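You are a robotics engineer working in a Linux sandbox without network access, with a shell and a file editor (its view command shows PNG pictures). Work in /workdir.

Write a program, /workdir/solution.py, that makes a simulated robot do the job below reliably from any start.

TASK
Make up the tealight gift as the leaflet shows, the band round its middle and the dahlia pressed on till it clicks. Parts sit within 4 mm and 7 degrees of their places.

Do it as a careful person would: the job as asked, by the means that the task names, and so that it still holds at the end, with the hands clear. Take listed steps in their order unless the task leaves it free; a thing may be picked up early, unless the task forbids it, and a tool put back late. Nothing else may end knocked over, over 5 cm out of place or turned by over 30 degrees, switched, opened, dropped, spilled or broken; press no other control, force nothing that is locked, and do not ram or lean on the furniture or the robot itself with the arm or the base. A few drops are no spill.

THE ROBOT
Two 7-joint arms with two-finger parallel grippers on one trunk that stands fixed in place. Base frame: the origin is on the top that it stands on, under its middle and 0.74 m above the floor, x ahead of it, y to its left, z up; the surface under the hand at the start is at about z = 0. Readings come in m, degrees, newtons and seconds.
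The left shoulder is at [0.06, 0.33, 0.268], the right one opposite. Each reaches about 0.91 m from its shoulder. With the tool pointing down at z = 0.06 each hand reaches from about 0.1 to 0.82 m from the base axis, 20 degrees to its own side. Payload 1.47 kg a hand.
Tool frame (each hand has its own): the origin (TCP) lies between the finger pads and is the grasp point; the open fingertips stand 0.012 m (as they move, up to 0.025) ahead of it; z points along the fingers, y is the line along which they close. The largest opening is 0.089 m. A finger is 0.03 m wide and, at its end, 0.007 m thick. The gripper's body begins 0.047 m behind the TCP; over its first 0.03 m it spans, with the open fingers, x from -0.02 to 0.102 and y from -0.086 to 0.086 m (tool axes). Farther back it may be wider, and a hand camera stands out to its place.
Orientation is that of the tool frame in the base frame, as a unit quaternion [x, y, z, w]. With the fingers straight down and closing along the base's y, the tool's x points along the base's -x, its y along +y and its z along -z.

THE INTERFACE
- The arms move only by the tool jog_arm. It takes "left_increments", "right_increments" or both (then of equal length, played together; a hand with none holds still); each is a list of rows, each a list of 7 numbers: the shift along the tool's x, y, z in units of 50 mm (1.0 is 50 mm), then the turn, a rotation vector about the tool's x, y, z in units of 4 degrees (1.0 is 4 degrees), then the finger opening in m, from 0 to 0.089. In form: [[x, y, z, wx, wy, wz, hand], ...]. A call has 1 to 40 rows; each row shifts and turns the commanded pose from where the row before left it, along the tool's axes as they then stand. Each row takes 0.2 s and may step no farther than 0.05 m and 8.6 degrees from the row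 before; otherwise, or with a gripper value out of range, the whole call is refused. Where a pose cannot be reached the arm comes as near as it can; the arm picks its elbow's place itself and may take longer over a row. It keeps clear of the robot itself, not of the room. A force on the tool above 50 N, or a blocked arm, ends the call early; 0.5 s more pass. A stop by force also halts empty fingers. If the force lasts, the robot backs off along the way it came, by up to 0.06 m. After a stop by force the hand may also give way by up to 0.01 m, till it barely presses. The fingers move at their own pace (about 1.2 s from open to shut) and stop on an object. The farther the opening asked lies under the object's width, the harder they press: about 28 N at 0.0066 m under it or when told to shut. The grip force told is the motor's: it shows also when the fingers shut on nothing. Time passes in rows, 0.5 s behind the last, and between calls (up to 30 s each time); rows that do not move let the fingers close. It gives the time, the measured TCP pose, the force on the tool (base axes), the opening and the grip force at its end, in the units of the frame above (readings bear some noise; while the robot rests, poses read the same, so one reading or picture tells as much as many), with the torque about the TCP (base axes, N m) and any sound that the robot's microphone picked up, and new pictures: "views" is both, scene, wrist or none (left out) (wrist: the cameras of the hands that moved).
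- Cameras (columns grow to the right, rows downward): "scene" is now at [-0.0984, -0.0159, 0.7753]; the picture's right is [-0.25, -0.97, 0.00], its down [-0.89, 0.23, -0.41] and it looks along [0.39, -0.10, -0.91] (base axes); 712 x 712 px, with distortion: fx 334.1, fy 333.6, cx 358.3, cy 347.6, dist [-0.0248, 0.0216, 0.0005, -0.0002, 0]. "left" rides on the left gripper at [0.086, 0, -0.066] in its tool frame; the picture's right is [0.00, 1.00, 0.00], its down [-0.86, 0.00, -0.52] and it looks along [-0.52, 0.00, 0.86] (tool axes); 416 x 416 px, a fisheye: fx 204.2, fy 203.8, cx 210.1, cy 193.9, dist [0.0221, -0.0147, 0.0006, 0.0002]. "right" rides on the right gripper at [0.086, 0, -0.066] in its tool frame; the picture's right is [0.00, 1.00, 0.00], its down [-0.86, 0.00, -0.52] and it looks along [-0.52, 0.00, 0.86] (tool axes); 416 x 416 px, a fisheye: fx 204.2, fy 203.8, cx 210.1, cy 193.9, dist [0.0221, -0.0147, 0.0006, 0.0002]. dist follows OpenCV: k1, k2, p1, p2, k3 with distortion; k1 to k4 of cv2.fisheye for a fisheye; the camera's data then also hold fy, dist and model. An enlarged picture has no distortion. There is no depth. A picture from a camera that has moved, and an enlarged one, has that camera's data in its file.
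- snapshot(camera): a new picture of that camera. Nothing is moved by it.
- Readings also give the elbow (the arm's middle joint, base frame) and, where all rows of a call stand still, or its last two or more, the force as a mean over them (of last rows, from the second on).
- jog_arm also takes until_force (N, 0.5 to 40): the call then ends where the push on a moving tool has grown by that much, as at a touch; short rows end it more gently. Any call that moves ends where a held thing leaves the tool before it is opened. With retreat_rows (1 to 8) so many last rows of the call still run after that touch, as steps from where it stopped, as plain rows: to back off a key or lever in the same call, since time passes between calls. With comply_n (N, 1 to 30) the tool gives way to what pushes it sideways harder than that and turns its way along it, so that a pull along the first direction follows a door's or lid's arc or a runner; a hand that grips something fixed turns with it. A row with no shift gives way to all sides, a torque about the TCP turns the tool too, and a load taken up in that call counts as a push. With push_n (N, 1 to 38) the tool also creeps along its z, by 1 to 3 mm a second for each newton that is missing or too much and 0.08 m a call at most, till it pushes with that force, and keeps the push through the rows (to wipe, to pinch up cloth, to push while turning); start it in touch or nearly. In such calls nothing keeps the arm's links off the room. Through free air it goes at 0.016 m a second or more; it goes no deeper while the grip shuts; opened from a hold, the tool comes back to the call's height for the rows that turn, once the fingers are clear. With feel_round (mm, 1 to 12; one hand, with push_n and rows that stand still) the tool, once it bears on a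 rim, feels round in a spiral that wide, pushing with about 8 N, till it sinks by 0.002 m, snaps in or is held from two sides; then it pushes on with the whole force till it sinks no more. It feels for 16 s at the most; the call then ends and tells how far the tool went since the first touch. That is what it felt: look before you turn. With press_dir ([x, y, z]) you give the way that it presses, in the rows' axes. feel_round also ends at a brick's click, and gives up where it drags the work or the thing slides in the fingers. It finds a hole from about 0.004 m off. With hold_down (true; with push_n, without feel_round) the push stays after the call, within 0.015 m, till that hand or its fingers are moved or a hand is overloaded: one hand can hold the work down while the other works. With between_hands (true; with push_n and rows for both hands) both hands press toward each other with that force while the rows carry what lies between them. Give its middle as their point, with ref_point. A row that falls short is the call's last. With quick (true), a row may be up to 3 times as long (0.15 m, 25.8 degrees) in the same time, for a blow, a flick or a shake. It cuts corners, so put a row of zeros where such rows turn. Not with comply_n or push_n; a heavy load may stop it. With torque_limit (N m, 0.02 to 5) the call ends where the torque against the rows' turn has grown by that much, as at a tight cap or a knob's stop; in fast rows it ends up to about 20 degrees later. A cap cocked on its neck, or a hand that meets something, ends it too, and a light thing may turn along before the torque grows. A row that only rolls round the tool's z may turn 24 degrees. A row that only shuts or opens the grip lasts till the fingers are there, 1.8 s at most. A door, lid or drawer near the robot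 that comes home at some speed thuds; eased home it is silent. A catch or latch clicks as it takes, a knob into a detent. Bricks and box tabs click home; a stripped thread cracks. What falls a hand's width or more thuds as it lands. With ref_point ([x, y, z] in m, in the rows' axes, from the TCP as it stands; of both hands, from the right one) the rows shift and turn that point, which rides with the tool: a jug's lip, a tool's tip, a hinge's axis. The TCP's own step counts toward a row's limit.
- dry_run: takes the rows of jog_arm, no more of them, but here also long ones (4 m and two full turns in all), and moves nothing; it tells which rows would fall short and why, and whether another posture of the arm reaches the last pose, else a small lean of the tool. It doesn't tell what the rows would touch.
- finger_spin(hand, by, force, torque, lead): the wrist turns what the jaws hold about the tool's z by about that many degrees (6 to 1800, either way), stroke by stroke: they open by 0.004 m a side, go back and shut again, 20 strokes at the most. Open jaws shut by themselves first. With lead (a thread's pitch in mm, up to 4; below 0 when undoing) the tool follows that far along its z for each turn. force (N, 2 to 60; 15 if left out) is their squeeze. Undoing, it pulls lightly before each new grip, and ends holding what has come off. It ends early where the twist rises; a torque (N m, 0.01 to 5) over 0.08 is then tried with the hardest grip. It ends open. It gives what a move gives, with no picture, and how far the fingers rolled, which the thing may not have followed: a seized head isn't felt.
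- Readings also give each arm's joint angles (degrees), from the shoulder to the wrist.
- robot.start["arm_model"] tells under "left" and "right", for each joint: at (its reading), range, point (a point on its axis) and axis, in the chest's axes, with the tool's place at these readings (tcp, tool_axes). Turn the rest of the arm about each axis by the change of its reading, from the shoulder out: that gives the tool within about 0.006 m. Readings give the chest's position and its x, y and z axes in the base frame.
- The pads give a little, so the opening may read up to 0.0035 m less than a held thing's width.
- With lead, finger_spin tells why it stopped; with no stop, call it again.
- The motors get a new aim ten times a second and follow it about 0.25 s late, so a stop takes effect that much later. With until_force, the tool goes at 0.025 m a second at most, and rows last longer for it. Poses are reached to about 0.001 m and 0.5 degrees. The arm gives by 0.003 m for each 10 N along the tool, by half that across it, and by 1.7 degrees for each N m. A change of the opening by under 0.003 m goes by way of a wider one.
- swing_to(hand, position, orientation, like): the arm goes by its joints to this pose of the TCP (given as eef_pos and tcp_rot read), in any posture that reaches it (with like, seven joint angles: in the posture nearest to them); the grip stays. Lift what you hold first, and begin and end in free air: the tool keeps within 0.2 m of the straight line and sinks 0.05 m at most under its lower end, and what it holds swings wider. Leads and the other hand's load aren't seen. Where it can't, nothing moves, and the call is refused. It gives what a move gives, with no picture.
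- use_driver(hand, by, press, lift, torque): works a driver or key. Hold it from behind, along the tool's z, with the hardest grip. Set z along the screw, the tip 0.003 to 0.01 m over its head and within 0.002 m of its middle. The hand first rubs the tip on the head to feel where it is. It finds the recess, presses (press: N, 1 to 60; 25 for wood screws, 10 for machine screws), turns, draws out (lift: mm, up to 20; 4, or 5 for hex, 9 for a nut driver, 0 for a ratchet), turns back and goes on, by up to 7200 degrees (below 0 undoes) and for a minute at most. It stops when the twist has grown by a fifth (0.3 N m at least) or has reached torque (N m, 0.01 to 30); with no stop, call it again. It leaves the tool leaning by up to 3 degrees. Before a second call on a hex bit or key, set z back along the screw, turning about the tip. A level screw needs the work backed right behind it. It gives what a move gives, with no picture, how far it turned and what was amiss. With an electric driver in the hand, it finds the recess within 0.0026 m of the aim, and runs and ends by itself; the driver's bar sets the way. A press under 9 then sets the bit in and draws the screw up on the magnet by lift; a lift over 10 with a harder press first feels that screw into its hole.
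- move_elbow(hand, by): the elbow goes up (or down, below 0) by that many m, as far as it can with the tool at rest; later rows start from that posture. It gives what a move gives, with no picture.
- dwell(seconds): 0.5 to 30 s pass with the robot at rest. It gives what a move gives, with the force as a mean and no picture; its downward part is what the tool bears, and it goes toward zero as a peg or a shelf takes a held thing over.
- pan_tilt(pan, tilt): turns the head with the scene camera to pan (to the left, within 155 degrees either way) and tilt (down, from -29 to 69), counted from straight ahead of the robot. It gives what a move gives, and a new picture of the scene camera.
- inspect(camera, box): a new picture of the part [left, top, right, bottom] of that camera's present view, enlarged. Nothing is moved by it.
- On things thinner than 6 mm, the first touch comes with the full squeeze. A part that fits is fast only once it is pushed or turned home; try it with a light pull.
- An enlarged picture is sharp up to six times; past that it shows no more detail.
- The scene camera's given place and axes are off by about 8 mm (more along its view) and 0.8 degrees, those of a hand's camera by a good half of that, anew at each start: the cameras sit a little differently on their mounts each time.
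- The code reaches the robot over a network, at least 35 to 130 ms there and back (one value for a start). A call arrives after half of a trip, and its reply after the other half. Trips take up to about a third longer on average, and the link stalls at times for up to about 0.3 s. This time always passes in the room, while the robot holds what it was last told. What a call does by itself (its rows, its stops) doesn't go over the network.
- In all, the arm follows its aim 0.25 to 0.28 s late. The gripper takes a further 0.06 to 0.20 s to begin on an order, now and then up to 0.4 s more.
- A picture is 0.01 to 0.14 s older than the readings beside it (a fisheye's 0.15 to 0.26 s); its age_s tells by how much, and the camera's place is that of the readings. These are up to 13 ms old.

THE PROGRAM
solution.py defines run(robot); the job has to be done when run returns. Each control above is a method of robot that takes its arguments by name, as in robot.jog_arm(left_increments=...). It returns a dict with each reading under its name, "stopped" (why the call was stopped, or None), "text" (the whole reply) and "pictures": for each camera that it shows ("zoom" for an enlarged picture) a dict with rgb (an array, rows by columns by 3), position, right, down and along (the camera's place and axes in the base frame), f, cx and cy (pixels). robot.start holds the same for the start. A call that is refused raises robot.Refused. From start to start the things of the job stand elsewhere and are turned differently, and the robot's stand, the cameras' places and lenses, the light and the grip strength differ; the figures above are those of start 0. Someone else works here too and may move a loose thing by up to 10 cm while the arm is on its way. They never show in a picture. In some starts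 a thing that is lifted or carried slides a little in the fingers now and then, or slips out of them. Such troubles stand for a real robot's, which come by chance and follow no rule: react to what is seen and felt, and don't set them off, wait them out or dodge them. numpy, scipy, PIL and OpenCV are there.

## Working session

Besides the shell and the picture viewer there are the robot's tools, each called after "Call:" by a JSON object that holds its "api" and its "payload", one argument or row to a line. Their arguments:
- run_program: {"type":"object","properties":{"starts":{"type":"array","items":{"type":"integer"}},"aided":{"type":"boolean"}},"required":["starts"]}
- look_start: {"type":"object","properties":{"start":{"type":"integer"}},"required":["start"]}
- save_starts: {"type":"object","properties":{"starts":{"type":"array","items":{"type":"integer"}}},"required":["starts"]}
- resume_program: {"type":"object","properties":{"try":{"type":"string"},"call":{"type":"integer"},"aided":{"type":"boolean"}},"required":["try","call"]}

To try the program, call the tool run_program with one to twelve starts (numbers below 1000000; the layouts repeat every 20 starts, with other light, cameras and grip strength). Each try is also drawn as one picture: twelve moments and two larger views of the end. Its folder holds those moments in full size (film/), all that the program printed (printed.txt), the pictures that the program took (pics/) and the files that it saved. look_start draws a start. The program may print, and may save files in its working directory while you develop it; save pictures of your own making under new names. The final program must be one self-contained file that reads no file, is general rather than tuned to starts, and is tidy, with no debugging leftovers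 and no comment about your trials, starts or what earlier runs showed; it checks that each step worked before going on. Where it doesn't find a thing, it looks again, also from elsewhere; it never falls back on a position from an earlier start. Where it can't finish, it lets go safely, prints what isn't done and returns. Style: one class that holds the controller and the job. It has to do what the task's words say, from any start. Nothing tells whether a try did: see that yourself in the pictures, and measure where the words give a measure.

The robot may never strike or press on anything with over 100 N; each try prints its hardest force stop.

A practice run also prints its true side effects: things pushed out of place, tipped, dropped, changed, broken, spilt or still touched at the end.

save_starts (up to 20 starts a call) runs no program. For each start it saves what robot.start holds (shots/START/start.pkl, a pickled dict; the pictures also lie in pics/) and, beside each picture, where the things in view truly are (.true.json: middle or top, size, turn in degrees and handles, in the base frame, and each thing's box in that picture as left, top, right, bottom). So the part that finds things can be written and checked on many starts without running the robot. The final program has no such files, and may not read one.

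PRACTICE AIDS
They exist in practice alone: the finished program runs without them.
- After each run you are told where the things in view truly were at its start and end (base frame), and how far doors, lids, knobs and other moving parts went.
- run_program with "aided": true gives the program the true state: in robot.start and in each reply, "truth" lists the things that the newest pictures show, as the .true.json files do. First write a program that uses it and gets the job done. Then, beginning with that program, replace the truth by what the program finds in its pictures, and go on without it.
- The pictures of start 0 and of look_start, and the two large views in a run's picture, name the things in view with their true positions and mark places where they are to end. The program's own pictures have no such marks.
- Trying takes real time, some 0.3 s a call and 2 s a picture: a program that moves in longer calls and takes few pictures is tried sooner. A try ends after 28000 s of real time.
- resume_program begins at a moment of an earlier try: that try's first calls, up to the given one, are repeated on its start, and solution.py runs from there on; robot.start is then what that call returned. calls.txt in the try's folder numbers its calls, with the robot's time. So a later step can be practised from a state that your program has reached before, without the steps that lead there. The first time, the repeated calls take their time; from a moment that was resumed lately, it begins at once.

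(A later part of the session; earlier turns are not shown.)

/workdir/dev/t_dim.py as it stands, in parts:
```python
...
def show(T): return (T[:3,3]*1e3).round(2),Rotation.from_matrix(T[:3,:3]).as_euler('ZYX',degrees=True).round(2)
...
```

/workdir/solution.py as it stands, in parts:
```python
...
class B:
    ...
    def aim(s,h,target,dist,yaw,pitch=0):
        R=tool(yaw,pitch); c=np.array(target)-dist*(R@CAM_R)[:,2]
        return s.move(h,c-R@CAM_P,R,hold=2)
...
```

View /workdir/pics/rect.png

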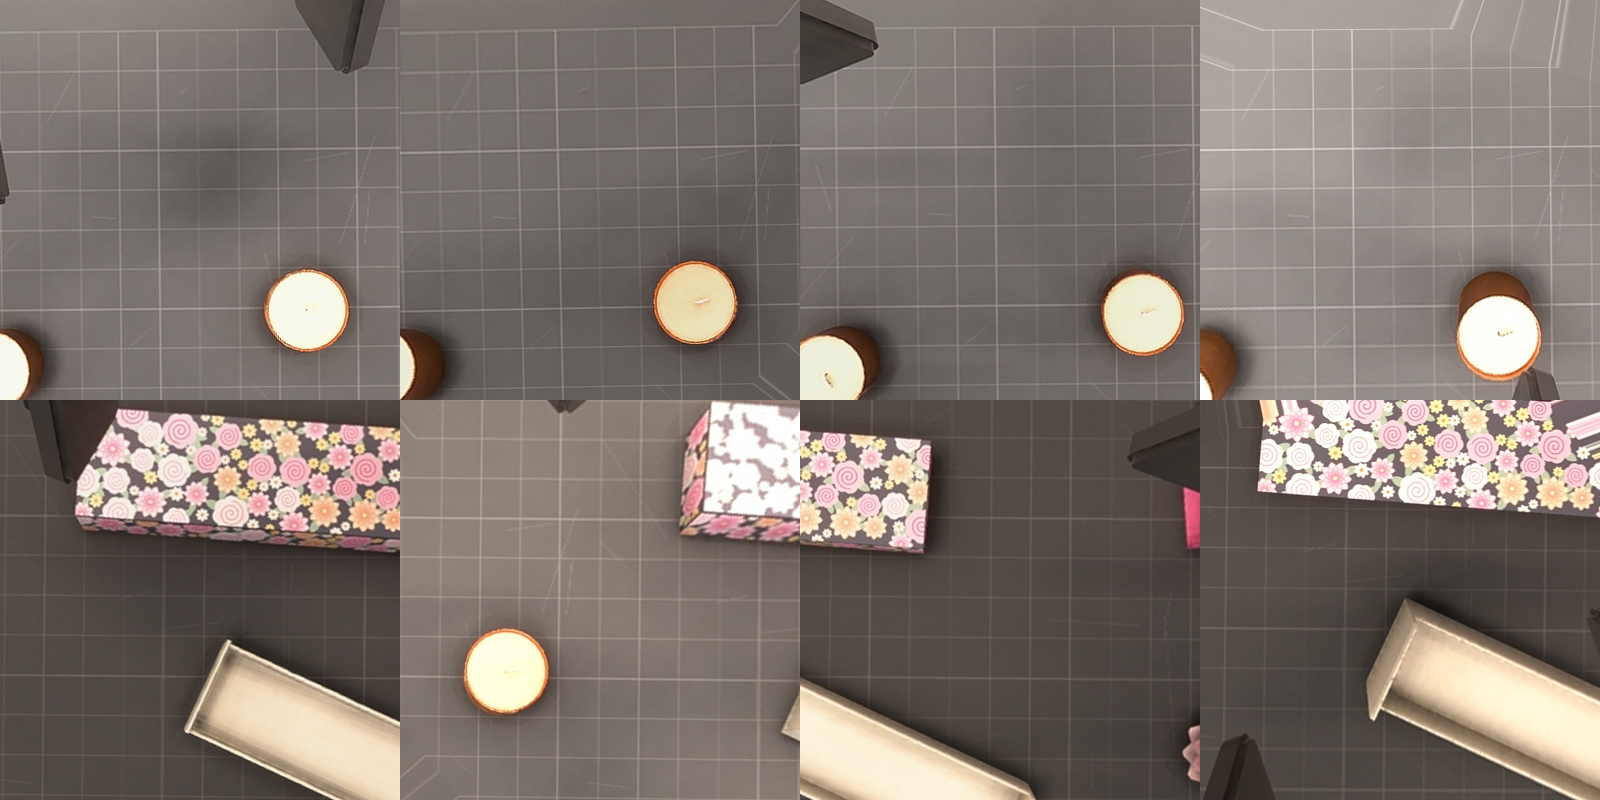

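```bash
cd /workdir; python - <<'E'
import pickle,numpy as np
s=pickle.load(open('shots/14/start.pkl','rb'))
for k,v in s.items():
    if k=='pictures':
        for c,p in v.items(): print(c,{a:(b if a!='rgb' else b.shape) for a,b in p.items()})
    elif k=='arm_model': print(v['left'])
    else: print(k,str(v)[:300])
E
cat runs/007_start14/printed.txt | cut -c1-260 | head -20; ls runs/007_start14; sed -n 1,5p runs/007_start14/calls.txt | cut -c1-200
```

```text
stopped None
text t: 0.0
left_eef_pos: [0.3725, 0.121, 0.3229]
left_tcp_rot: [0.0, 1.0, 0.0, 0.0]
left_ft_force: [0.1, 0.3, 0.1]
left_ft_torque: [-0.01, -0.02, 0.0]
left_finger_gap: 0.0886
left_gripper_force: 0.0
left_joint angles: [46.1, -20.4, -10.2, 121.4, -3.6, 78.7, -142.8]
left_elbow: [0.0295, 0.3749, 0.5616]
r
t 0.0
left_eef_pos [0.3725, 0.121, 0.3229]
left_tcp_rot [0.0, 1.0, 0.0, 0.0]
left_ft_force [0.1, 0.3, 0.1]
left_ft_torque [-0.01, -0.02, 0.0]
left_finger_gap 0.0886
left_gripper_force 0.0
left_joint angles [46.1, -20.4, -10.2, 121.4, -3.6, 78.7, -142.8]
left_elbow [0.0295, 0.3749, 0.5616]
right_eef_pos [0.3939, -0.2428, 0.3412]
right_tcp_rot [0.0, 1.0, 0.0, 0.0]
right_ft_force [0.7, 1.0, -0.2]
right_ft_torque [0.0, 0.0, -0.01]
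right_finger_gap 0.089
right_gripper_force 0.0
right_joint angles [75.6, -39.7, -42.1, 121.7, -25.4, 90.0, -139.3]
right_elbow [0.0552, -0.4925, 0.5143]
chest position [0.0002, 0.0001, 0.2681]
chest axes [[1.0, 0.0004, 0.0], [-0.0004, 1.0, 0.0], [0.0, 0.0, 1.0]]
head pan, tilt [-7.8, 59.8]
scene {'position': array([-0.0886, -0.0098,  0.7827]), 'right': array([-0.1355, -0.9908,  0.    ]), 'down': array([-0.8564,  0.1171, -0.5028]), 'along': array([ 0.4982, -0.0681, -0.8644]), 'f': 314.7, 'cx': 358.3, 'cy': 347.6, 'fy': 314.3, 'dist': array([-0.0248,  0.0216,  0.0005, -0.0002,  0.    ]), 'model': 'radial', 'age_s': 0.03, 'rgb': (712, 712, 3)}
right {'position': array([ 0.3078, -0.2423,  0.4083]), 'right': array([-1.e-03,  1.e+00, -4.e-04]), 'down': array([0.8562, 0.0011, 0.5166]), 'along': array([ 5.166e-01,  3.000e-04, -8.562e-01]), 'f': 204.2, 'cx': 210.1, 'cy': 193.9, 'fy': 203.8, 'dist': array([ 0.0221, -0.0147,  0.0006,  0.0002]), 'model': 'fisheye', 'age_s': 0.199, 'rgb': (416, 416, 3)}
left {'position': array([0.2861, 0.1218, 0.3887]), 'right': array([-1.e-03,  1.e+00, -2.e-04]), 'down': array([0.8564, 0.001 , 0.5163]), 'along': array([ 5.163e-01,  3.000e-04, -8.564e-01]), 'f': 204.2, 'cx': 210.1, 'cy': 193.9, 'fy': 203.8, 'dist': array([ 0.0221, -0.0147,  0.0006,  0.0002]), 'model': 'fisheye', 'age_s': 0.239, 'rgb': (416, 416, 3)}
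{'at': [46.06, -20.4, -10.19, 121.38, -3.61, 78.75, -142.78], 'range': [[-175.0, 175.0], [-116.0, 118.0], [-175.0, 175.0], [-3.0, 181.0], [-175.0, 175.0], [-95.0, 178.0], [-175.0, 175.0]], 'point': [[0.06, 0.33, 0.0], [0.06, 0.33, 0.0], [-0.0109, 0.4035, 0.2747], [0.0294, 0.3751, 0.2927], [0.312, 0.1668, 0.3017], [0.312, 0.1668, 0.3017], [0.3725, 0.1209, 0.2047]], 'axis': [[0.0, 0.0, -1.0], [0.72, 0.694, 0.0], [0.2419, -0.251, -0.9373], [0.5936, 0.8024, -0.0617], [-0.7813, 0.593, 0.195], [0.6046, 0.7966, 0.0], [-0.0001, 0.0, 1.0]], 'slides': [False, False, False, False, False, False, False], 'tcp': [0.3725, 0.1209, 0.0549], 'tool_axes': [[-1.0, -0.0004, -0.0001], [-0.0004, 1.0, 0.0], [0.0001, 0.0, -1.0]]}
r 54.4 [ 0.3067 -0.3528  0.1199] e [-4.3 -0.8 -0.1] [-0.  0.  0.] F [-0.1, 0.6, 0.2] g 0.0407 26.6 j [ 38 -51 -47 166 -40  61 -64]
r 77.5 [ 0.3435 -0.2282  0.1662] e [ 32.5 123.8  46.2] [ 0.   0.  40.5] F [-0.2, -0.2, 0.2] g 0.0 21.0 j [ 71 -44 -48 153 -34  64 -82] heard: thud stopped in row 8 (right hand): the held thing left the tool; the commanded pose is now the measured one
r 85.8 [ 0.3122 -0.3489  0.0323] e [1.2 3.1 2.3] [0.  0.  0.3] F [-0.4, 0.1, -0.3] g 0.0 20.9 j [ 55 -37 -75 168 -61  41 -94] stopped in row 20 (right hand): the force on the tool changed by as much as was asked; the commanded pose now lies on the row's line, 
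r 112.1 [ 0.4391 -0.1227  0.0356] e [1.1 0.3 5.6] [ 0.  -0.1  0. ] F [0.6, 0.7, 1.2] g 0.0502 26.2 j [ 74  19 -44 136  25  32 -75] stopped in row 10 (right hand): the force on the tool changed by as much as was asked; the commanded pose now lies on the row's l
calls.txt
film
film.png
log.pkl
pics
printed.txt
solution.py
1 2.6 s jog_arm
2 6.5 s jog_arm
3 6.6 s inspect
4 8.4 s jog_arm
5 8.4 s inspect
```

```bash
cd /workdir; cat > dev/geom.py <<'E'
import itertools
from types import SimpleNamespace

import cv2
import numpy as np
from scipy.ndimage import gaussian_filter1d, grey_opening, maximum_filter1d
from scipy.optimize import least_squares
from scipy.spatial import ConvexHull
from scipy.spatial.transform import Rotation

MM = 1e-3


# ---------------------------------------------------------------- poses (4 x 4 matrices)

def pose(p=(0, 0, 0), yaw=0.0, pitch=0.0, roll=0.0):
    T = np.eye(4)
    T[:3, :3] = Rotation.from_euler('ZYX', [yaw, pitch, roll], degrees=True).as_matrix()
    T[:3, 3] = p
    return T


def shift(x=0.0, y=0.0, z=0.0):
    """A pure shift, given in mm."""
    return pose(np.array([x, y, z]) * MM)


def motion(d):
    """The pose made of a shift d[:3] and a rotation vector d[3:]."""
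    T = pose(d[:3])
    T[:3, :3] = Rotation.from_rotvec(d[3:]).as_matrix()
    return T


def difference(a, b):
    """Where b lies in the frame of a: a shift in mm and a rotation vector in degrees."""
    T = inv(a) @ b
    return np.append(T[:3, 3] / MM, Rotation.from_matrix(T[:3, :3]).as_rotvec(degrees=True))


def inv(T):
    return np.linalg.inv(T)


def apply(T, points):
    return np.asarray(points) @ T[:3, :3].T + T[:3, 3]


def heading(T):
    """The turn about the vertical, in degrees, that is left when the tilt is taken out."""
    return np.degrees(np.arctan2(T[1, 0] - T[0, 1], T[0, 0] + T[1, 1]))


def tilt(T):
    return np.degrees(np.arccos(np.clip(T[2, 2], -1, 1)))


def wrap(value, period=360.0):
    return (value + period / 2) % period - period / 2


# ---------------------------------------------------------------- shapes (given in mm)

def corners(xs, ys, zs):
    return np.array(list(itertools.product(xs, ys, zs)), float)


def ring(radius, z, n=24):
    a = np.arange(n) * 2 * np.pi / n
    return np.column_stack([radius * np.cos(a), radius * np.sin(a), np.full(n, z)])


def along_edges(segments, spacing):
    """Points with their tangents, spread along line segments."""
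    out = []
    for a, b in segments:
        length = np.linalg.norm(b - a)
        n = max(1, round(length / spacing))
        out += [[*(a + (b - a) * (k + 0.5) / n), *((b - a) / length)] for k in range(n)]
    return np.array(out).reshape(-1, 6)


def planes_of(points):
    return np.unique(ConvexHull(points).equations.round(7), axis=0)


def shape(solids=(), loops=(), spacing=2.0):
    """A model made of convex solids, seen by their outline, and of loops that always show."""
    solids = [s * MM for s in solids]
    segments = []
    for points in solids:
        hull = ConvexHull(points)
        for i, neighbours in enumerate(hull.neighbors):
            for k, j in enumerate(neighbours):
                if j > i and hull.equations[i, :3] @ hull.equations[j, :3] < 0.999:
                    segments.append(points[np.delete(hull.simplices[i], k)])
    rims = [pair for loop in loops for pair in zip(loop * MM, np.roll(loop, -1, axis=0) * MM)]
    return SimpleNamespace(solids=[planes_of(s) for s in solids], edges=along_edges(segments, spacing * MM),
                           rims=along_edges(rims, spacing * MM))


def crosses(solids, eye, points, limit=np.inf):
    """Which rays from the eye through the points meet a solid (limit 1: before the point)."""
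    hit = np.zeros(len(points), bool)
    for planes in solids:
        slope = (points - eye) @ planes[:, :3].T
        t = -(planes[:, :3] @ eye + planes[:, 3]) / np.where(slope == 0, 1e-12, slope)
        enter, leave = np.where(slope < 0, t, 0).max(1), np.where(slope >= 0, t, np.inf).min(1)
        hit |= (enter < leave) & (enter < limit)
    return hit


# ---------------------------------------------------------------- pictures

def camera_pose(picture):
    T = pose(picture['position'])
    T[:3, :3] = Rotation.from_matrix(np.column_stack([picture[k] for k in ('right', 'down', 'along')])).as_matrix()
    return T


def make_view(picture, T, blockers=()):
    """An enlarged picture with its camera's pose and the solids that hide parts of it."""
    return SimpleNamespace(rgb=picture['rgb'].astype(np.float32), f=picture['f'],
                           c=np.array([picture['cx'], picture['cy']]), T=T, blockers=list(blockers))


def project(view, points):
    q = apply(inv(view.T), points)
    return view.f * q[..., :2] / np.maximum(q[..., 2:], MM) + view.c


def on_plane(view, uv, z):
    rays = np.column_stack([(uv - view.c) / view.f, np.ones(len(uv))]) @ view.T[:3, :3].T
    return view.T[:3, 3] + rays * ((z - view.T[2, 3]) / rays[:, 2:])


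def sample(view, uv):
    uv = uv.astype(np.float32)
    return cv2.remap(view.rgb, uv[..., 0], uv[..., 1], cv2.INTER_CUBIC, borderMode=cv2.BORDER_REPLICATE)


# ---------------------------------------------------------------- fitting a model to the edges in pictures

def outline(view, model, T):
    """The model's visible outline: points, their pixels, and the pixels per mm outward."""
    eye = apply(inv(T), view.T[:3, 3])
    samples = np.vstack([model.edges, model.rims])
    P, tangent = samples[:, :3], samples[:, 3:]
    out = np.cross(tangent, eye - P)
    keep = np.linalg.norm(out, axis=1) > 0.25 * np.linalg.norm(eye - P, axis=1)
    out /= np.linalg.norm(out, axis=1, keepdims=True) + 1e-12
    n = len(model.edges)
    front, back = (crosses(model.solids, eye, P[:n] + s * 0.01 * MM * out[:n]) for s in (1, -1))
    keep[:n] &= front != back
    out[:n][front] *= -1
    P, out, tangent = P[keep], out[keep], tangent[keep]
    uv = project(view, apply(T, P))
    along = project(view, apply(T, P + MM * tangent)) - uv
    normal = along[:, ::-1] * [1, -1] / np.linalg.norm(along, axis=1, keepdims=True)
    scale = ((project(view, apply(T, P + MM * out)) - uv) * normal).sum(1)
    keep = ((uv > 4) & (uv < np.array(view.rgb.shape[1::-1]) - 5)).all(1)
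    for step in (0, 1.5 * MM):
        keep &= ~crosses(view.blockers, view.T[:3, 3], apply(T, P + step * out), 1.0)
    return P[keep], uv[keep], (normal * scale[:, None])[keep]


def edge_scores(view, uv, outward, reach):
    """Searches across the outline for colour steps with plain ground beyond them.

    Gives the offsets tried (mm), and for each point and offset the step's exact place and its score.
    """
    size = np.linalg.norm(outward, axis=1)
    ds = 0.5 / np.median(size)
    s = np.arange(-np.ceil(reach / ds) - 4, np.ceil((reach + 3.5) / ds) + 9) * ds
    sideways = (outward[:, ::-1] * [1, -1] / size[:, None])[:, None]
    line = uv[:, None] + s[:, None] * outward[:, None]
    colour = np.mean([sample(view, line + k * sideways) for k in (-1, 0, 1)], axis=0)
    colour = grey_opening(colour, size=(1, 2 * int(0.5 / ds + 1.5) + 1, 1))
    step = np.linalg.norm(gaussian_filter1d(colour, 1.5, axis=1, order=1, mode='nearest'), axis=2)
    sharp = step / (step + 6)
    half = int(1.5 / ds)
    beyond = np.roll(maximum_filter1d(sharp, 2 * half + 1, axis=1), -(half + 6), axis=1)
    before, after = np.roll(step, 1, 1), np.roll(step, -1, 1)
    peak = (step >= before) & (step > after) & (abs(s) <= reach)
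    where = s + ds * np.clip((before - after) / np.minimum(2 * (before - 2 * step + after), -1e-6), -0.5, 0.5)
    return s, where, np.where(peak, sharp * (1.1 - beyond), 0)


def shifted(T, axes, d):
    """T shifted along the given axes and turned about its own origin."""
    out = T.copy()
    out[:3, 3] += axes @ d[:3]
    out[:3, :3] = Rotation.from_rotvec(axes @ d[3:]).as_matrix() @ T[:3, :3]
    return out


def observe(views, model, T, axes, reach):
    """For each view: how the outline moves with the six pose changes, and the edges near it."""
    out = []
    for view in views:
        P, uv, outward = outline(view, model, T)
        if len(P) >= 3:
            moved = [project(view, apply(shifted(T, axes, d * 1e-5), P)) for d in np.eye(6)]
            J = np.stack([((m - uv) * outward).sum(1) / (outward ** 2).sum(1) / 1e-5 for m in moved], 1)
            out.append((J, *edge_scores(view, uv, outward, reach)))
    return out


def fit(views, model, T, freedom, axes=np.eye(3)):
    """Refines a pose that may be off by freedom (mm and degrees, along and about the axes).

    Gives the pose and the share of the outline that lies on edges.
    """
    bound = np.maximum(freedom, 0.01) * np.repeat([MM, np.pi / 180], 3)
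    seen = observe(views, model, T, axes, 0.5)
    if not seen:
        return T, 0.0
    effect = np.abs(np.vstack([o[0] for o in seen])).max(0) * bound
    widest = np.argsort(effect)[-3:]
    tries = np.array(list(itertools.product(*[
        np.linspace(-b, b, 2 * min(int(e / 0.7), 8) + 1) if k in widest and e > 0.7 else [0]
        for k, (b, e) in enumerate(zip(bound, effect))])))
    votes = 0
    for J, s, _, score in observe(views, model, T, axes, np.linalg.norm(effect[widest]) + 1):
        width = max(0.5, effect.max() / 16) / (s[1] - s[0])
        soft = gaussian_filter1d(maximum_filter1d(score, int(2 * width) + 1, axis=1), width / 2, axis=1)
        index = np.clip(np.rint((tries @ J.T - s[0]) / (s[1] - s[0])).astype(int), 0, len(s) - 1)
        votes = votes + soft[np.arange(len(J)), index].sum(1)
    total = tries[np.argmax(votes)]
    T = shifted(T, axes, total)
    for reach in (2.0, 1.5, 1.0, 0.6, 0.6):
        seen = observe(views, model, T, axes, reach)
        if not seen:
            return T, 0.0
        J = np.vstack([o[0] for o in seen])
        best = [(score * np.exp(-(s / reach) ** 2)).argmax(1)[:, None] for _, s, _, score in seen]
        offset, weight = (np.concatenate([np.take_along_axis(o[k], b, 1)[:, 0] for o, b in zip(seen, best)])
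                          for k in (2, 3))
        weight = np.where(weight > 0.15, weight, 0)
        d = np.zeros(6)
        for _ in range(6):
            w = weight / (1 + ((offset - J @ d) / (reach / 4)) ** 2) / 0.3 ** 2
            d = np.linalg.solve(J.T @ (J * w[:, None]) + np.diag(4 / bound ** 2),
                                J.T @ (w * offset) - 4 * total / bound ** 2)
        total = total + d
        T = shifted(T, axes, d)
    return T, np.mean(np.minimum(weight / 0.4, 1) * (abs(offset - J @ d) < 0.35))


# ---------------------------------------------------------------- a hand camera's mount, from the board's grid

BOARD_TOP = 8 * MM
GRID = 20 * MM


def grid_marks(rgb):
    """Pixels on thin bright lines over plain ground, with the lines' directions."""
    grey = rgb.mean(2)
    smooth = cv2.GaussianBlur(np.log(grey + 10), (0, 0), 1.0)
    gx, gy = (cv2.Sobel(smooth, -1, i, 1 - i, ksize=1) / 2 for i in (1, 0))
    xx, yy = (cv2.Sobel(smooth, -1, i, 2 - i, ksize=1) for i in (2, 0))
    xy = cv2.Sobel(smooth, -1, 1, 1, ksize=3) / 4
    bend = (xx + yy) / 2 - np.hypot((xx - yy) / 2, xy)
    angle = 0.5 * np.arctan2(-2 * xy, yy - xx)
    normal = np.dstack([np.cos(angle), np.sin(angle)])
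    to_crest = normal * (-(gx * normal[..., 0] + gy * normal[..., 1]) / np.minimum(bend, -1e-6))[..., None]
    ground, kernel = cv2.medianBlur(grey.astype(np.uint8), 5), np.ones((11, 11))
    plain = cv2.dilate(ground, kernel) < 1.15 * cv2.erode(ground, kernel) + 3
    found = (bend < -0.006) & (abs(to_crest) < 0.5).all(2) & plain
    return (np.argwhere(found)[:, ::-1] + to_crest[found])[::2], (normal[found][:, ::-1] * [1, -1])[::2]


def pose_over_grid(view):
    """The camera's pose in axes that follow the grid, up to whole squares, and how many marks agree."""
    uv, tangent = grid_marks(view.rgb)
    if len(uv) < 100:
        return view.T, 0
    d = (on_plane(view, uv + tangent, BOARD_TOP) - on_plane(view, uv, BOARD_TOP))[:, :2] @ [1, 1j]
    turn = -np.angle((d ** 4 / abs(d) ** 4).sum()) / 4
    d = d * np.exp(1j * turn)
    straight = abs(np.sin(2 * np.angle(d))) < 0.25
    uv, axis = uv[straight], (abs(d.real) > abs(d.imag))[straight].astype(int)

    def across(x):
        moved = SimpleNamespace(f=view.f, c=view.c, T=shifted(view.T, np.eye(3), x))
        return on_plane(moved, uv, BOARD_TOP)[np.arange(len(uv)), axis]

    x = np.array([0, 0, 0, 0, 0, turn])
    waves = np.exp(2j * np.pi * across(x) / GRID)
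    x[:2] = [-np.angle(waves[axis == k].sum()) * GRID / (2 * np.pi) for k in (0, 1)]
    for scale in (3, 1, 0.3, 0.1):
        x = least_squares(lambda x: wrap(across(x), GRID) / MM, x, loss='cauchy', f_scale=scale, x_scale=MM).x
    agree = abs(wrap(across(x), GRID)) < 0.3 * MM
    return shifted(view.T, np.eye(3), x), min(agree[axis == k].sum() for k in (0, 1))


def mount_error(pairs):
    """The camera's error on its mount, from pairs of told and seen poses; with the misfit of each (mm)."""
    def misfit(x):
        out = []
        for told, seen in pairs:
            T = pose((x[6], x[7], 0), np.degrees(x[8])) @ told @ motion(x[:6])
            off = T[:3, 3] - seen[:3, 3]
            out += [*wrap(off[:2], GRID) / MM, off[2] / MM, *3 * difference(seen, T)[3:]]
        return np.append(out, x[:6] / np.repeat([0.03, 0.1], 3))

    turn = np.radians(np.median([heading(seen @ inv(told)) for told, seen in pairs]))
    best = min((least_squares(misfit, [0, 0, 0, 0, 0, 0, dx, dy, turn], x_scale=MM, loss='soft_l1', f_scale=0.3)
                for dx, dy in itertools.product(np.arange(3) * GRID / 3, repeat=2)), key=lambda r: r.cost)
    return motion(best.x[:6]), best.fun[:-6].reshape(-1, 6)


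E
cat > dev/exp.py <<'E'
import pickle
np.set_printoptions(precision=2,suppress=True,linewidth=170)
def tray_end(s): return np.vstack([corners((s*80.3,s*82),(-23,23),(0,18)),corners((s*80.3,s*81.2),(-21.5,21.5),(20,))])
TRAY=shape([corners((-82,82),(-23,23),(0,11.5)),tray_end(1),tray_end(-1)])
LID=shape([corners((-84,84),(-25,25),(0,17))])
BAND=shape([corners((-13,13),(-27.3,27.3),(0,25.8))],spacing=1.5)
LIGHT=shape([],[ring(19,17)])
KNOB=shape([],[ring(4.3,15)],spacing=1)
HANDS=('left','right'); SIDE={'left':1,'right':-1}
DOWN=pose(pitch=180)
MOUNT=np.array([[0,-0.8558,-0.5173,0.0865],[1,0,0,0],[0,-0.5173,0.8558,-0.0663],[0,0,0,1]])
MOUNT[:3,:3]=Rotation.from_matrix(MOUNT[:3,:3]).as_matrix()
def tool_pose(p,yaw,pitch=0): return pose(p,yaw)@DOWN@pose(pitch=pitch)
def tip(g): return np.interp(g,[25,40,55,70,88.6],[25,24.1,22,18.8,12.4])
def sh(T): return f'{T[:3,3]*1e3} {Rotation.from_matrix(T[:3,:3]).as_euler("ZYX",degrees=True)}'
FLAT=[5,5,0,0,0,5]
class X:
    def __init__(s,robot):
        s.robot=robot; s.reading=robot.start; s.aim={h:s.tool(h) for h in HANDS}; s.opening={h:min(89,robot.start[h+'_finger_gap']*1e3+.4) for h in HANDS}
        s.fix={h:np.eye(4) for h in HANDS}; s.log=[]; s.truth=robot.start.get('truth'); s.n=0
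    def tool(s,h):
        T=pose(s.reading[h+'_eef_pos']); T[:3,:3]=Rotation.from_quat(s.reading[h+'_tcp_rot']).as_matrix(); return T
    def rows(s,goals,step,turn):
        paths={}
        for h,goal in goals.items():
            start=s.aim[h]
            az=lambda T:np.degrees(np.arctan2(T[1,3]-0.33*SIDE[h],T[0,3]-0.06))
            tw=heading(goal@inv(start))
            j7=s.reading[h+'_joint angles'][6]+SIDE[h]*(tw-az(goal)+az(start))
            if abs(j7)>180: tw-=SIDE[h]*np.sign(j7)*360
            paths[h]=(start,goal[:3,3]-start[:3,3],tw,np.radians(difference(pose(yaw=tw)@start,goal)[3:]))
        n=int(max(1,*[np.ceil(max(np.linalg.norm(d)/MM/step,(abs(tw)+np.degrees(np.linalg.norm(w)))/turn)) for _,d,tw,w in paths.values()]))
        out={}
        for h,(start,d,tw,w) in paths.items():
            P=[shifted(start,np.eye(3),np.array([*d,0,0,np.radians(tw)])*k/n)@motion(np.append([0,0,0],w*k/n)) for k in range(n+1)]
            out[h]=[[*map(float,difference(a,b)/[50,50,50,4,4,4]),s.opening[h]*MM] for a,b in zip(P,P[1:])]
        return out
    def move(s,goals,step=35,turn=8,hold=1,v=False,**kw):
        rows=s.rows(goals,step,turn)
        for h in rows: rows[h]+=[[0,0,0,0,0,0,s.opening[h]*MM]]*hold
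        for k in range(0,len(rows[h]),40):
            r=s.reading=s.robot.jog_arm(**{h+'_increments':x[k:k+40] for h,x in rows.items()},**kw); s.n+=1
            if r['stopped']: break
        extra=[l for l in r['text'].split('\n') if not l.startswith(('left_','right_','t:','chest','head')) and 'joints allow' not in l]
        for h,goal in goals.items():
            e=difference(goal,s.tool(h)); bad=np.linalg.norm(e[:3])>4 or np.linalg.norm(e[3:])>1
            s.aim[h]=s.tool(h) if r['stopped'] or bad or 'push_n' in kw or 'comply_n' in kw else goal@motion(0.3*np.append(e[:3]*MM,np.radians(e[3:])))
            if v or bad or extra: print(s.n,h[0],r['t'],s.tool(h)[:3,3]*1e3,'e',e,'F',r[h+'_ft_force'],'g',r[h+'_finger_gap'],r[h+'_gripper_force'],'j',np.round(r[h+'_joint angles']).astype(int),*[x[:250] for x in extra])
        return r
    def go(s,h,T=None,g=None,**kw):
        if g is not None: s.opening[h]=g
        return s.move({h:s.aim[h] if T is None else T},**kw)
    def settle(s,h,T,tol=0.45,n=6):
        for i in range(n):
            s.go(h,T,hold=0,step=10); e=difference(T,s.tool(h))
            if abs(e[:2]).max()<tol and abs(e[5])<0.25: break
        print('settle',i,e)
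    def fingers(s,h):
        g=s.reading[h+'_finger_gap']/MM/2; t=tip(2*g)
        return [planes_of(apply(s.tool(h),MM*np.vstack([corners((-16,16),(k*(g-.5),k*(g+8)),(t+.5,)),corners((-17,17),(k*(g-.5),k*(g+25)),(t-60,))]))) for k in(1,-1)]
    def photo(s,h,points,tag='',blockers=()):
        lens=s.robot.start['pictures'][h] if h in s.robot.start.get('pictures',{}) else dict(f=204.2,cx=210.1,cy=193.9)
        q=apply(inv(s.tool(h)@MOUNT),points); r=np.hypot(q[:,0],q[:,1])+1e-9
        uv=np.clip(q[:,:2]*(lens['f']*np.arctan2(r,q[:,2])/r)[:,None]+[lens['cx'],lens['cy']],0,415)
        half=max(35,np.ptp(uv,axis=0).max()/2+3); half=min(half,207); c=np.clip((uv.min(0)+uv.max(0))/2,half,415-half)
        r=s.robot.inspect(camera=h,box=[int(x) for x in(*(c-half),*(c+half))]); z=r['pictures']['zoom']; s.n+=1
        T=camera_pose(z); T[:3,3]=s.tool(h)[:3,3]-T[:3,:3]@inv(MOUNT)[:3,3]
        v=make_view(z,T@s.fix[h],s.fingers(h)+list(blockers))
        s.log.append(dict(tag=tag,hand=h,tool=s.tool(h),rgb=z['rgb'],f=v.f,c=v.c,T=v.T,blockers=v.blockers,gap=s.reading[h+'_finger_gap']))
        return v
    def look_from(s,h,target,dist,yaw,pitch):
        T=tool_pose((0,0,0),yaw,pitch); T[:3,3]=target-apply(T@MOUNT,[0,0,dist]); return T
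    def calibrate(s,h,twice=False):
        pairs=[]; c=np.array([0.33,0.04*SIDE[h],BOARD_TOP])
        for yaw,pitch in((10,30),(40,-10),(110,15),(170,35),(200,-5)):
            s.go(h,s.look_from(h,c,0.19,yaw*SIDE[h],pitch),hold=2)
            for k in range(1+twice):
                v=s.photo(h,apply(s.tool(h)@MOUNT,corners((-.6,.6),(-.6,.5),(1,))),'grid'); T,n=pose_over_grid(v); pairs.append((v.T,T)); print(n,end=' ')
                if twice and not k: s.reading=s.robot.dwell(seconds=1); s.n+=1
        s.fix[h],res=mount_error(pairs); print(h,difference(np.eye(4),s.fix[h])); print(res)
    def box(s,T,x,y,z,m=8): return apply(T,corners((-x-m,x+m),(-y-m,y+m),(0,z))*MM)
    def save(s): pickle.dump(s.log,open('log.pkl','wb'))
    def things(s,name):
        return [pose((*t['centre'][:2],t['foot_top_z'][0]),t['yaw']) for t in s.truth if name in t['name']]
    def park(s,*hands): s.move({h:tool_pose((0.33,0.38*SIDE[h],0.45),20*SIDE[h]) for h in hands})
E
cat > dev/run1.py <<'E'
def run(robot):
    x=X(robot); L,R=HANDS
    try:
        x.park(L); x.calibrate(R,True); x.go(R,shift(z=80)@x.aim[R]); x.park(R); x.calibrate(L,True)
        pickle.dump(x.fix,open('fix.pkl','wb'))
        tray=x.things('tray')[0]@pose(yaw=180)
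        x.go(L,tray@tool_pose((0,0,0.1),0),hold=2)
        tray,q=fit([x.photo(L,x.box(tray,82,23,20),'tray')],TRAY,tray,FLAT); print('tray',sh(tray),q)
        for T,slot in zip(x.things('peach')+x.things('ivory'),(-60,60,-20,20)):
            T=pose(T[:3,3],heading(tray))
            x.go(L,T@tool_pose((0,0,0.085),0),g=60,hold=2)
            T,q=fit([x.photo(L,x.box(T,19,19,17),'light')],LIGHT,T,[5,5,0,0,0,0]); print('light',sh(T),q)
            G=tool_pose((0,0,(11+tip(38))*MM),0)
            x.go(L,T@G,step=15,v=True); x.go(L,g=0,hold=0,v=True)
            inhand=inv(x.tool(L))@T; inhand[1,3]=0
            x.go(L,shift(z=40)@T@G,step=20)
            goal=tray@shift(slot,0,1.3)
            x.go(L,shift(z=40)@goal@inv(inhand),hold=2,v=True)
            H,q=fit([x.photo(L,x.box(x.tool(L)@inhand,19,19,17),'held')],LIGHT,x.tool(L)@inhand,[3,1,3,0,3,0],x.tool(L)[:3,:3]); print('held',difference(x.tool(L)@inhand,H),q)
            x.settle(L,shift(z=21)@goal@inv(inhand),0.6)
            x.go(L,shift(z=-1)@goal@inv(inhand),step=4,until_force=2,v=True)
            x.go(L,g=55,hold=0,v=True); x.go(L,shift(z=50)@x.aim[L],step=20,hold=2)
            H,q=fit([x.photo(L,x.box(goal,19,19,17),'placed')],LIGHT,goal,[5,5,0,0,0,0]); print('placed',difference(tray,H),q)
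        x.go(L,tray@tool_pose((0,0,0.1),0),hold=2)
        tray,q=fit([x.photo(L,x.box(tray,82,23,20),'tray')],TRAY,tray,FLAT); print('tray',sh(tray),q)
        lid=x.things('lid')[0]@pose(yaw=180)
        x.go(L,lid@tool_pose((0,0,0.1),0),g=70,hold=2)
        lid,q=fit([x.photo(L,x.box(lid,84,25,17),'lid')],LID,lid,FLAT); print('lid',sh(lid),q)
        G=tool_pose((0,0,(4+tip(50))*MM),0)
        x.go(L,lid@G,step=15,v=True); x.go(L,g=0,hold=0,v=True)
        inhand=inv(x.tool(L))@lid; print('inhand',difference(inv(G),inhand)); inhand=inv(G)@shift(*difference(inv(G),inhand)[:3]*[1,0,1])
        x.go(L,shift(z=40)@lid@G,step=20)
        goal=tray@shift(0,0,4.3)
        x.go(L,shift(z=30)@goal@inv(inhand),hold=2,v=True)
        H,q=fit([x.photo(L,x.box(x.tool(L)@inhand,84,25,17),'held')],LID,x.tool(L)@inhand,[3,1,3,0,3,1],x.tool(L)[:3,:3]); print('held',difference(x.tool(L)@inhand,H),q)
        x.settle(L,shift(z=18)@goal@inv(inhand))
        x.go(L,shift(z=-2)@goal@inv(inhand),step=3,until_force=3,v=True); print('lid at',difference(tray,x.tool(L)@inhand))
        x.go(L,shift(z=-5)@goal@inv(inhand),step=1,until_force=12,v=True); print('lid at',difference(tray,x.tool(L)@inhand))
        x.go(L,shift(z=12)@goal@inv(inhand),step=2,hold=3,v=True)
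        x.robot.jog_arm(left_increments=[[0,0,0,0,0,0,0]],views='both'); x.n+=1
        x.go(R,x.look_from(R,apply(goal,[0,0,0.012]),0.3,-40,-40),hold=2); x.photo(R,x.box(goal,84,25,30),'side')
    finally: x.save()
E
cat dev/geom.py dev/exp.py dev/run1.py > solution.py; python -c "import solution"
```

```text
(no output)
```

Call:
{"api": "run_program", "payload": {
  "starts": [14],
  "aided": true
}}

```text
start 14: the program ran to its end; ended at 170 s after 123 calls; force stops 0; side effects: slim lid is still touched; picture: runs/008_start14/film.png
truly, at the start (base frame, m): slim card tray middle [0.307, -0.173, 0.018], turned -114.0 degrees; peach tealight middle [0.345, 0.051, 0.017], turned -85.0 degrees; ivory tealight middle [0.368, 0.263, 0.017], turned 33.0 degrees; ivory tealight middle [0.233, -0.027, 0.017], turned 172.0 degrees; peach tealight middle [0.318, 0.199, 0.017], turned -157.0 degrees; slim flowered lid middle [0.438, -0.123, 0.016], turned -94.0 degrees; ribbon band middle [0.438, -0.347, 0.023], turned 94.0 degrees; paper dahlia middle [0.311, -0.352, 0.016], turned 120.0 degrees; leaflet middle [0.624, -0.114, 0.133], turned -88.0 degrees; black project board middle [0.346, -0.078, 0.004], turned -90.0 degrees
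truly, at the end (base frame, m): slim card tray middle [0.306, -0.172, 0.018], turned -114.0 degrees; slim flowered lid middle [0.306, -0.172, 0.027], turned -114.0 degrees; ribbon band middle [0.438, -0.347, 0.023], turned 94.0 degrees; paper dahlia middle [0.311, -0.352, 0.016], turned 120.0 degrees; black project board middle [0.346, -0.078, 0.004], turned -90.0 degrees; leaflet middle [0.624, -0.114, 0.133], turned -88.0 degrees
 -28.9  45.1] e [ 1.83 -0.25 -1.88 -0.06  0.1   0.  ] F [0.7, -0.4, 0.7] g 0.0602 0.0 j [ 36   8  27 144  -7  30 -45]
91 l 129.9 [232.  -28.8  45.1] e [ 1.19 -0.13 -1.32 -0.08 -0.09  0.  ] F [0.3, -0.4, 0.3] g 0.0377 25.9 j [ 36   8  27 144  -7  30 -45]
93 l 133.0 [ 315.3 -157.2   84.2] e [ 0.59 -1.33  2.2  -0.    0.    0.  ] F [-0.5, 0.1, 0.0] g 0.0377 26.1 j [ 40  28  24 108 -15  48 -42]
held [ 0.33 -0.05 -0.16  0.    0.38  0.  ] 0.8114663
settle 2 [-0.27 -0.06 -0.3   0.03  0.16  0.  ]
98 l 137.6 [ 314.3 -155.4   47.1] e [-0.64  0.33 -1.7   0.03  0.16  0.  ] F [0.8, -0.7, 0.0] g 0.0377 25.9 j [ 41  31  23 109 -17  43 -41] stopped in row 7 (left hand): the force on the tool changed by as much as was asked; the commanded pose now lies on the row's line, as far along as the tool got
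99 l 138.9 [ 314.3 -155.3   47. ] e [-0.09  0.04  0.1   0.   -0.    0.  ] F [-0.3, 0.1, -0.1] g 0.0541 0.1 j [ 41  31  23 109 -17  43 -41]
placed [21.31  0.43  1.3   0.    0.   -0.  ] 0.5590455
tray [ 306.67 -172.67    8.  ] [65.52 -0.   -0.  ] 0.89226055
lid [ 437.57 -123.3     8.  ] [86.13  0.    0.  ] 0.853211
106 l 146.0 [ 436.2 -122.7   33.8] e [-0.51  1.41  0.9  -0.08 -0.08  0.1 ] F [-0.3, -0.3, 0.0] g 0.0697 0.2 j [ 36  38  17  98 -15  46 -34]
107 l 147.8 [ 436.5 -122.7   34.2] e [-0.38  0.69  0.23  0.11  0.1   0.07] F [0.9, -1.2, 0.9] g 0.0501 26.7 j [ 36  38  17  98 -15  46 -34]
inhand [-0.49 -1.07  0.5   0.08 -0.08  0.1 ]
109 l 151.0 [ 305.3 -174.8   68.6] e [ 3.    0.37 -0.1  -0.1  -0.06 -0.08] F [0.6, 0.7, 0.0] g 0.0501 26.1 j [ 42  31  25 105 -17  47 -39]
held [ 0.37  0.01 -0.58 -0.   -0.12  0.04] 0.9647796
settle 5 [-0.79 -0.22  0.8  -0.1  -0.06 -0.14]
117 l 158.0 [ 307.2 -171.7   39. ] e [-0.61 -0.08 -2.5  -0.1  -0.06 -0.14] F [0.1, 0.4, 0.4] g 0.0501 26.7 j [ 42  34  24 106 -19  44 -38] stopped in row 8 (left hand): the force on the tool changed by as much as was asked; the commanded pose now lies on the row's line, as far along as the tool got
lid at [ 0.64 -0.03  4.8   0.1  -0.06  0.14]
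118 l 159.9 [ 307.4 -172.4   38.9] e [-0.06 -0.55 -5.4   0.1   0.06 -0.14] F [-0.9, 2.2, 7.4] g 0.0501 26.5 j [ 42  34  24 106 -19  44 -38]
lid at [ 0.03 -0.59  4.7  -0.1   0.06  0.14]
119 l 162.3 [ 306.5 -171.9   45.2] e [-0.14  0.48  5.3  -0.1  -0.06 -0.14] F [-1.1, -0.4, 0.1] g 0.0501 26.5 j [ 42  33  24 106 -19  44 -38]
122 r 170.2 [ 325.3 -288.7  279.9] e [-301.05  -76.91   51.75   78.6   -13.84  121.05] F [0.0, -0.2, 0.7] g 0.089 0.0 j [ 142   18 -136  121    4  104   10]
```

```bash
cd /workdir; cut -c1-200 runs/008_start14/printed.txt | head -75
```

```text
1408 1411 971 927 1301 1332 1302 1302 1158 1125 right [ 2.86  2.12  0.13  0.03  0.61 -0.26]
[[ 0.01 -0.02  0.23  0.07 -0.11  0.  ]
 [ 0.01  0.04  0.11  0.09 -0.2  -0.04]
 [ 0.02 -0.13  0.05  0.2  -0.   -0.02]
 [-0.06 -0.13 -0.03  0.13  0.02  0.04]
 [ 0.17  0.05  0.04 -0.14 -0.12 -0.13]
 [ 0.28  0.02 -0.02 -0.13 -0.12 -0.04]
 [-0.    0.14 -0.09 -0.17  0.06  0.01]
 [-0.17  0.28  0.02 -0.08  0.15  0.  ]
 [-0.13 -0.11 -0.14  0.06  0.16  0.06]
 [-0.05 -0.09 -0.1  -0.03  0.15  0.12]]
1675 1717 1423 1465 1705 1688 1892 1857 1328 1346 left [ 1.47  0.81 -0.99  0.1   0.    0.62]
[[-0.19  0.    0.14  0.01 -0.13 -0.09]
 [ 0.02 -0.14  0.03  0.09 -0.05 -0.03]
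 [ 0.16  0.02  0.2   0.26 -0.01 -0.  ]
 [-0.05 -0.04  0.13  0.19 -0.03 -0.04]
 [-0.2   0.08 -0.17  0.01  0.06  0.17]
 [-0.12  0.24 -0.17  0.04  0.13  0.05]
 [ 0.38 -0.07  0.01 -0.24  0.07 -0.06]
 [ 0.34 -0.06  0.07 -0.18  0.08 -0.08]
 [-0.12 -0.04  0.06 -0.04 -0.11  0.09]
 [-0.02  0.04  0.03 -0.14 -0.01  0.01]]
tray [ 306.74 -172.72    8.  ] [65.6 -0.  -0. ] 1.0
light [344.25  50.59   8.  ] [65.6  0.   0. ] 1.0
48 l 74.7 [343.4  50.5  43.7] e [ 0.43  0.74 -0.48  0.06 -0.1   0.19] F [-1.2, -0.4, -0.1] g 0.06 0.0 j [ 27   7  17 144  -5  29 -67]
49 l 76.1 [343.5  50.5  43.9] e [ 0.26  0.43 -0.54  0.04 -0.07  0.14] F [0.1, -0.8, 0.4] g 0.0373 27.5 j [ 27   7  17 144  -5  29 -67]
51 l 80.0 [ 282.8 -230.6   84.5] e [ 2.2  -2.16  0.7  -0.03  0.25 -0.19] F [-0.9, -0.2, 0.2] g 0.0373 27.3 j [ 52  36  20  93 -15  53 -37]
held [ 0.38  0.11  0.2  -0.   -0.24  0.  ] 0.8888347
settle 1 [ 0.23  0.28  0.5  -0.03  0.25 -0.19]
55 l 83.7 [ 283.5 -227.5   46.4] e [-0.92 -1.51 -2.2  -0.03  0.25 -0.19] F [0.0, 0.6, -0.3] g 0.0373 27.3 j [ 52  39  19  95 -16  48 -36]
56 l 84.9 [ 283.5 -227.6   46.4] e [-0.55 -1.1  -1.54 -0.22 -0.36 -0.13] F [-0.3, -0.2, -0.6] g 0.0556 0.1 j [ 52  40  19  94 -16  49 -36]
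placed [-58.19  -1.14   1.3    0.    -0.    -0.  ] 0.6577258
light [317.78 198.71   8.  ] [65.6  0.  -0. ] 0.99898624
61 l 91.7 [318.1 197.8  41.9] e [ 0.69 -0.66  1.32  0.07  0.32  0.26] F [-0.5, 1.3, 0.2] g 0.06 0.1 j [ 22 -11   5 165   3  25 -90]
62 l 93.2 [318.  197.9  41.7] e [ 0.43 -0.33  1.12  0.05  0.22  0.02] F [0.1, -1.0, 0.9] g 0.0378 27.3 j [ 22 -11   5 165   3  25 -90]
64 l 97.5 [ 331.  -117.3   83.6] e [-1.14  0.75 -0.61 -0.1  -0.06 -0.1 ] F [0.6, 0.0, 0.8] g 0.0378 27.0 j [ 40  22  20 115 -10  44 -48]
held [ 0.2   0.08 -0.26 -0.   -0.22  0.  ] 0.88811266
settle 1 [-0.55  0.6   0.1  -0.1  -0.06 -0.1 ]
68 l 101.3 [ 331.4 -118.2   44.4] e [-0.47  0.02 -2.4  -0.1  -0.06 -0.1 ] F [-0.2, -0.3, 0.7] g 0.0378 26.3 j [ 40  27  19 116 -13  39 -47] stopped in row 7 (left hand): the force on the tool changed 
69 l 102.5 [ 331.4 -118.2   44.3] e [-0.  -0.   0.1  0.   0.  -0. ] F [-0.3, 0.5, -0.5] g 0.0548 0.0 j [ 40  27  19 116 -13  39 -47]
placed [61.36 -0.    1.3   0.    0.    0.  ] 0.64469767
light [367.63 262.51   8.  ] [65.6  0.   0. ] 0.9996787
74 l 108.9 [367.5 262.5  43.6] e [ 0.06  0.11 -0.38 -0.06  0.1  -0.06] F [0.7, 0.1, -0.5] g 0.0596 0.0 j [  12   -6    0  160    0   26 -102]
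75 l 110.5 [367.5 262.6  43.7] e [-0.05  0.12 -0.37 -0.04  0.07 -0.04] F [-0.1, 0.0, -0.4] g 0.0374 27.3 j [  12   -6    0  160    0   26 -102]
77 l 115.4 [ 298.3 -192.2   84.8] e [ 1.25 -0.32  0.2  -0.    0.    0.  ] F [0.1, 0.5, 0.3] g 0.0374 26.9 j [ 46  31  23 102 -15  50 -39]
held [ 0.35  0.03  0.26 -0.    0.19  0.  ] 0.70767516
settle 4 [-0.38  0.2  -0.1  -0.    0.    0.  ]
84 l 121.4 [ 299.2 -191.2   45.4] e [-0.03 -0.73 -1.4  -0.    0.    0.  ] F [0.7, 0.2, 0.6] g 0.0374 26.7 j [ 46  35  21 102 -17  46 -38] stopped in row 7 (left hand): the force on the tool changed by
85 l 122.6 [ 299.2 -191.2   45.3] e [-0.  -0.   0.1  0.   0.  -0. ] F [0.0, 0.1, 1.5] g 0.0552 0.1 j [ 46  35  21 102 -17  46 -38]
placed [-19.27  -1.5    1.3   -0.     0.    -0.  ] 0.556511
light [232.53 -27.13   8.  ] [65.6 -0.   0. ] 0.99597424
90 l 128.0 [232.  -28.9  45.1] e [ 1.83 -0.25 -1.88 -0.06  0.1   0.  ] F [0.7, -0.4, 0.7] g 0.0602 0.0 j [ 36   8  27 144  -7  30 -45]
91 l 129.9 [232.  -28.8  45.1] e [ 1.19 -0.13 -1.32 -0.08 -0.09  0.  ] F [0.3, -0.4, 0.3] g 0.0377 25.9 j [ 36   8  27 144  -7  30 -45]
93 l 133.0 [ 315.3 -157.2   84.2] e [ 0.59 -1.33  2.2  -0.    0.    0.  ] F [-0.5, 0.1, 0.0] g 0.0377 26.1 j [ 40  28  24 108 -15  48 -42]
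held [ 0.33 -0.05 -0.16  0.    0.38  0.  ] 0.8114663
settle 2 [-0.27 -0.06 -0.3   0.03  0.16  0.  ]
98 l 137.6 [ 314.3 -155.4   47.1] e [-0.64  0.33 -1.7   0.03  0.16  0.  ] F [0.8, -0.7, 0.0] g 0.0377 25.9 j [ 41  31  23 109 -17  43 -41] stopped in row 7 (left hand): the force on the tool changed b
99 l 138.9 [ 314.3 -155.3   47. ] e [-0.09  0.04  0.1   0.   -0.    0.  ] F [-0.3, 0.1, -0.1] g 0.0541 0.1 j [ 41  31  23 109 -17  43 -41]
placed [21.31  0.43  1.3   0.    0.   -0.  ] 0.5590455
tray [ 306.67 -172.67    8.  ] [65.52 -0.   -0.  ] 0.89226055
lid [ 437.57 -123.3     8.  ] [86.13  0.    0.  ] 0.853211
106 l 146.0 [ 436.2 -122.7   33.8] e [-0.51  1.41  0.9  -0.08 -0.08  0.1 ] F [-0.3, -0.3, 0.0] g 0.0697 0.2 j [ 36  38  17  98 -15  46 -34]
107 l 147.8 [ 436.5 -122.7   34.2] e [-0.38  0.69  0.23  0.11  0.1   0.07] F [0.9, -1.2, 0.9] g 0.0501 26.7 j [ 36  38  17  98 -15  46 -34]
inhand [-0.49 -1.07  0.5   0.08 -0.08  0.1 ]
109 l 151.0 [ 305.3 -174.8   68.6] e [ 3.    0.37 -0.1  -0.1  -0.06 -0.08] F [0.6, 0.7, 0.0] g 0.0501 26.1 j [ 42  31  25 105 -17  47 -39]
held [ 0.37  0.01 -0.58 -0.   -0.12  0.04] 0.9647796
settle 5 [-0.79 -0.22  0.8  -0.1  -0.06 -0.14]
117 l 158.0 [ 307.2 -171.7   39. ] e [-0.61 -0.08 -2.5  -0.1  -0.06 -0.14] F [0.1, 0.4, 0.4] g 0.0501 26.7 j [ 42  34  24 106 -19  44 -38] stopped in row 8 (left hand): the force on the tool changed b
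lid at [ 0.64 -0.03  4.8   0.1  -0.06  0.14]
118 l 159.9 [ 307.4 -172.4   38.9] e [-0.06 -0.55 -5.4   0.1   0.06 -0.14] F [-0.9, 2.2, 7.4] g 0.0501 26.5 j [ 42  34  24 106 -19  44 -38]
lid at [ 0.03 -0.59  4.7  -0.1   0.06  0.14]
119 l 162.3 [ 306.5 -171.9   45.2] e [-0.14  0.48  5.3  -0.1  -0.06 -0.14] F [-1.1, -0.4, 0.1] g 0.0501 26.5 j [ 42  33  24 106 -19  44 -38]
122 r 170.2 [ 325.3 -288.7  279.9] e [-301.05  -76.91   51.75   78.6   -13.84  121.05] F [0.0, -0.2, 0.7] g 0.089 0.0 j [ 142   18 -136  121    4  104   10]
```

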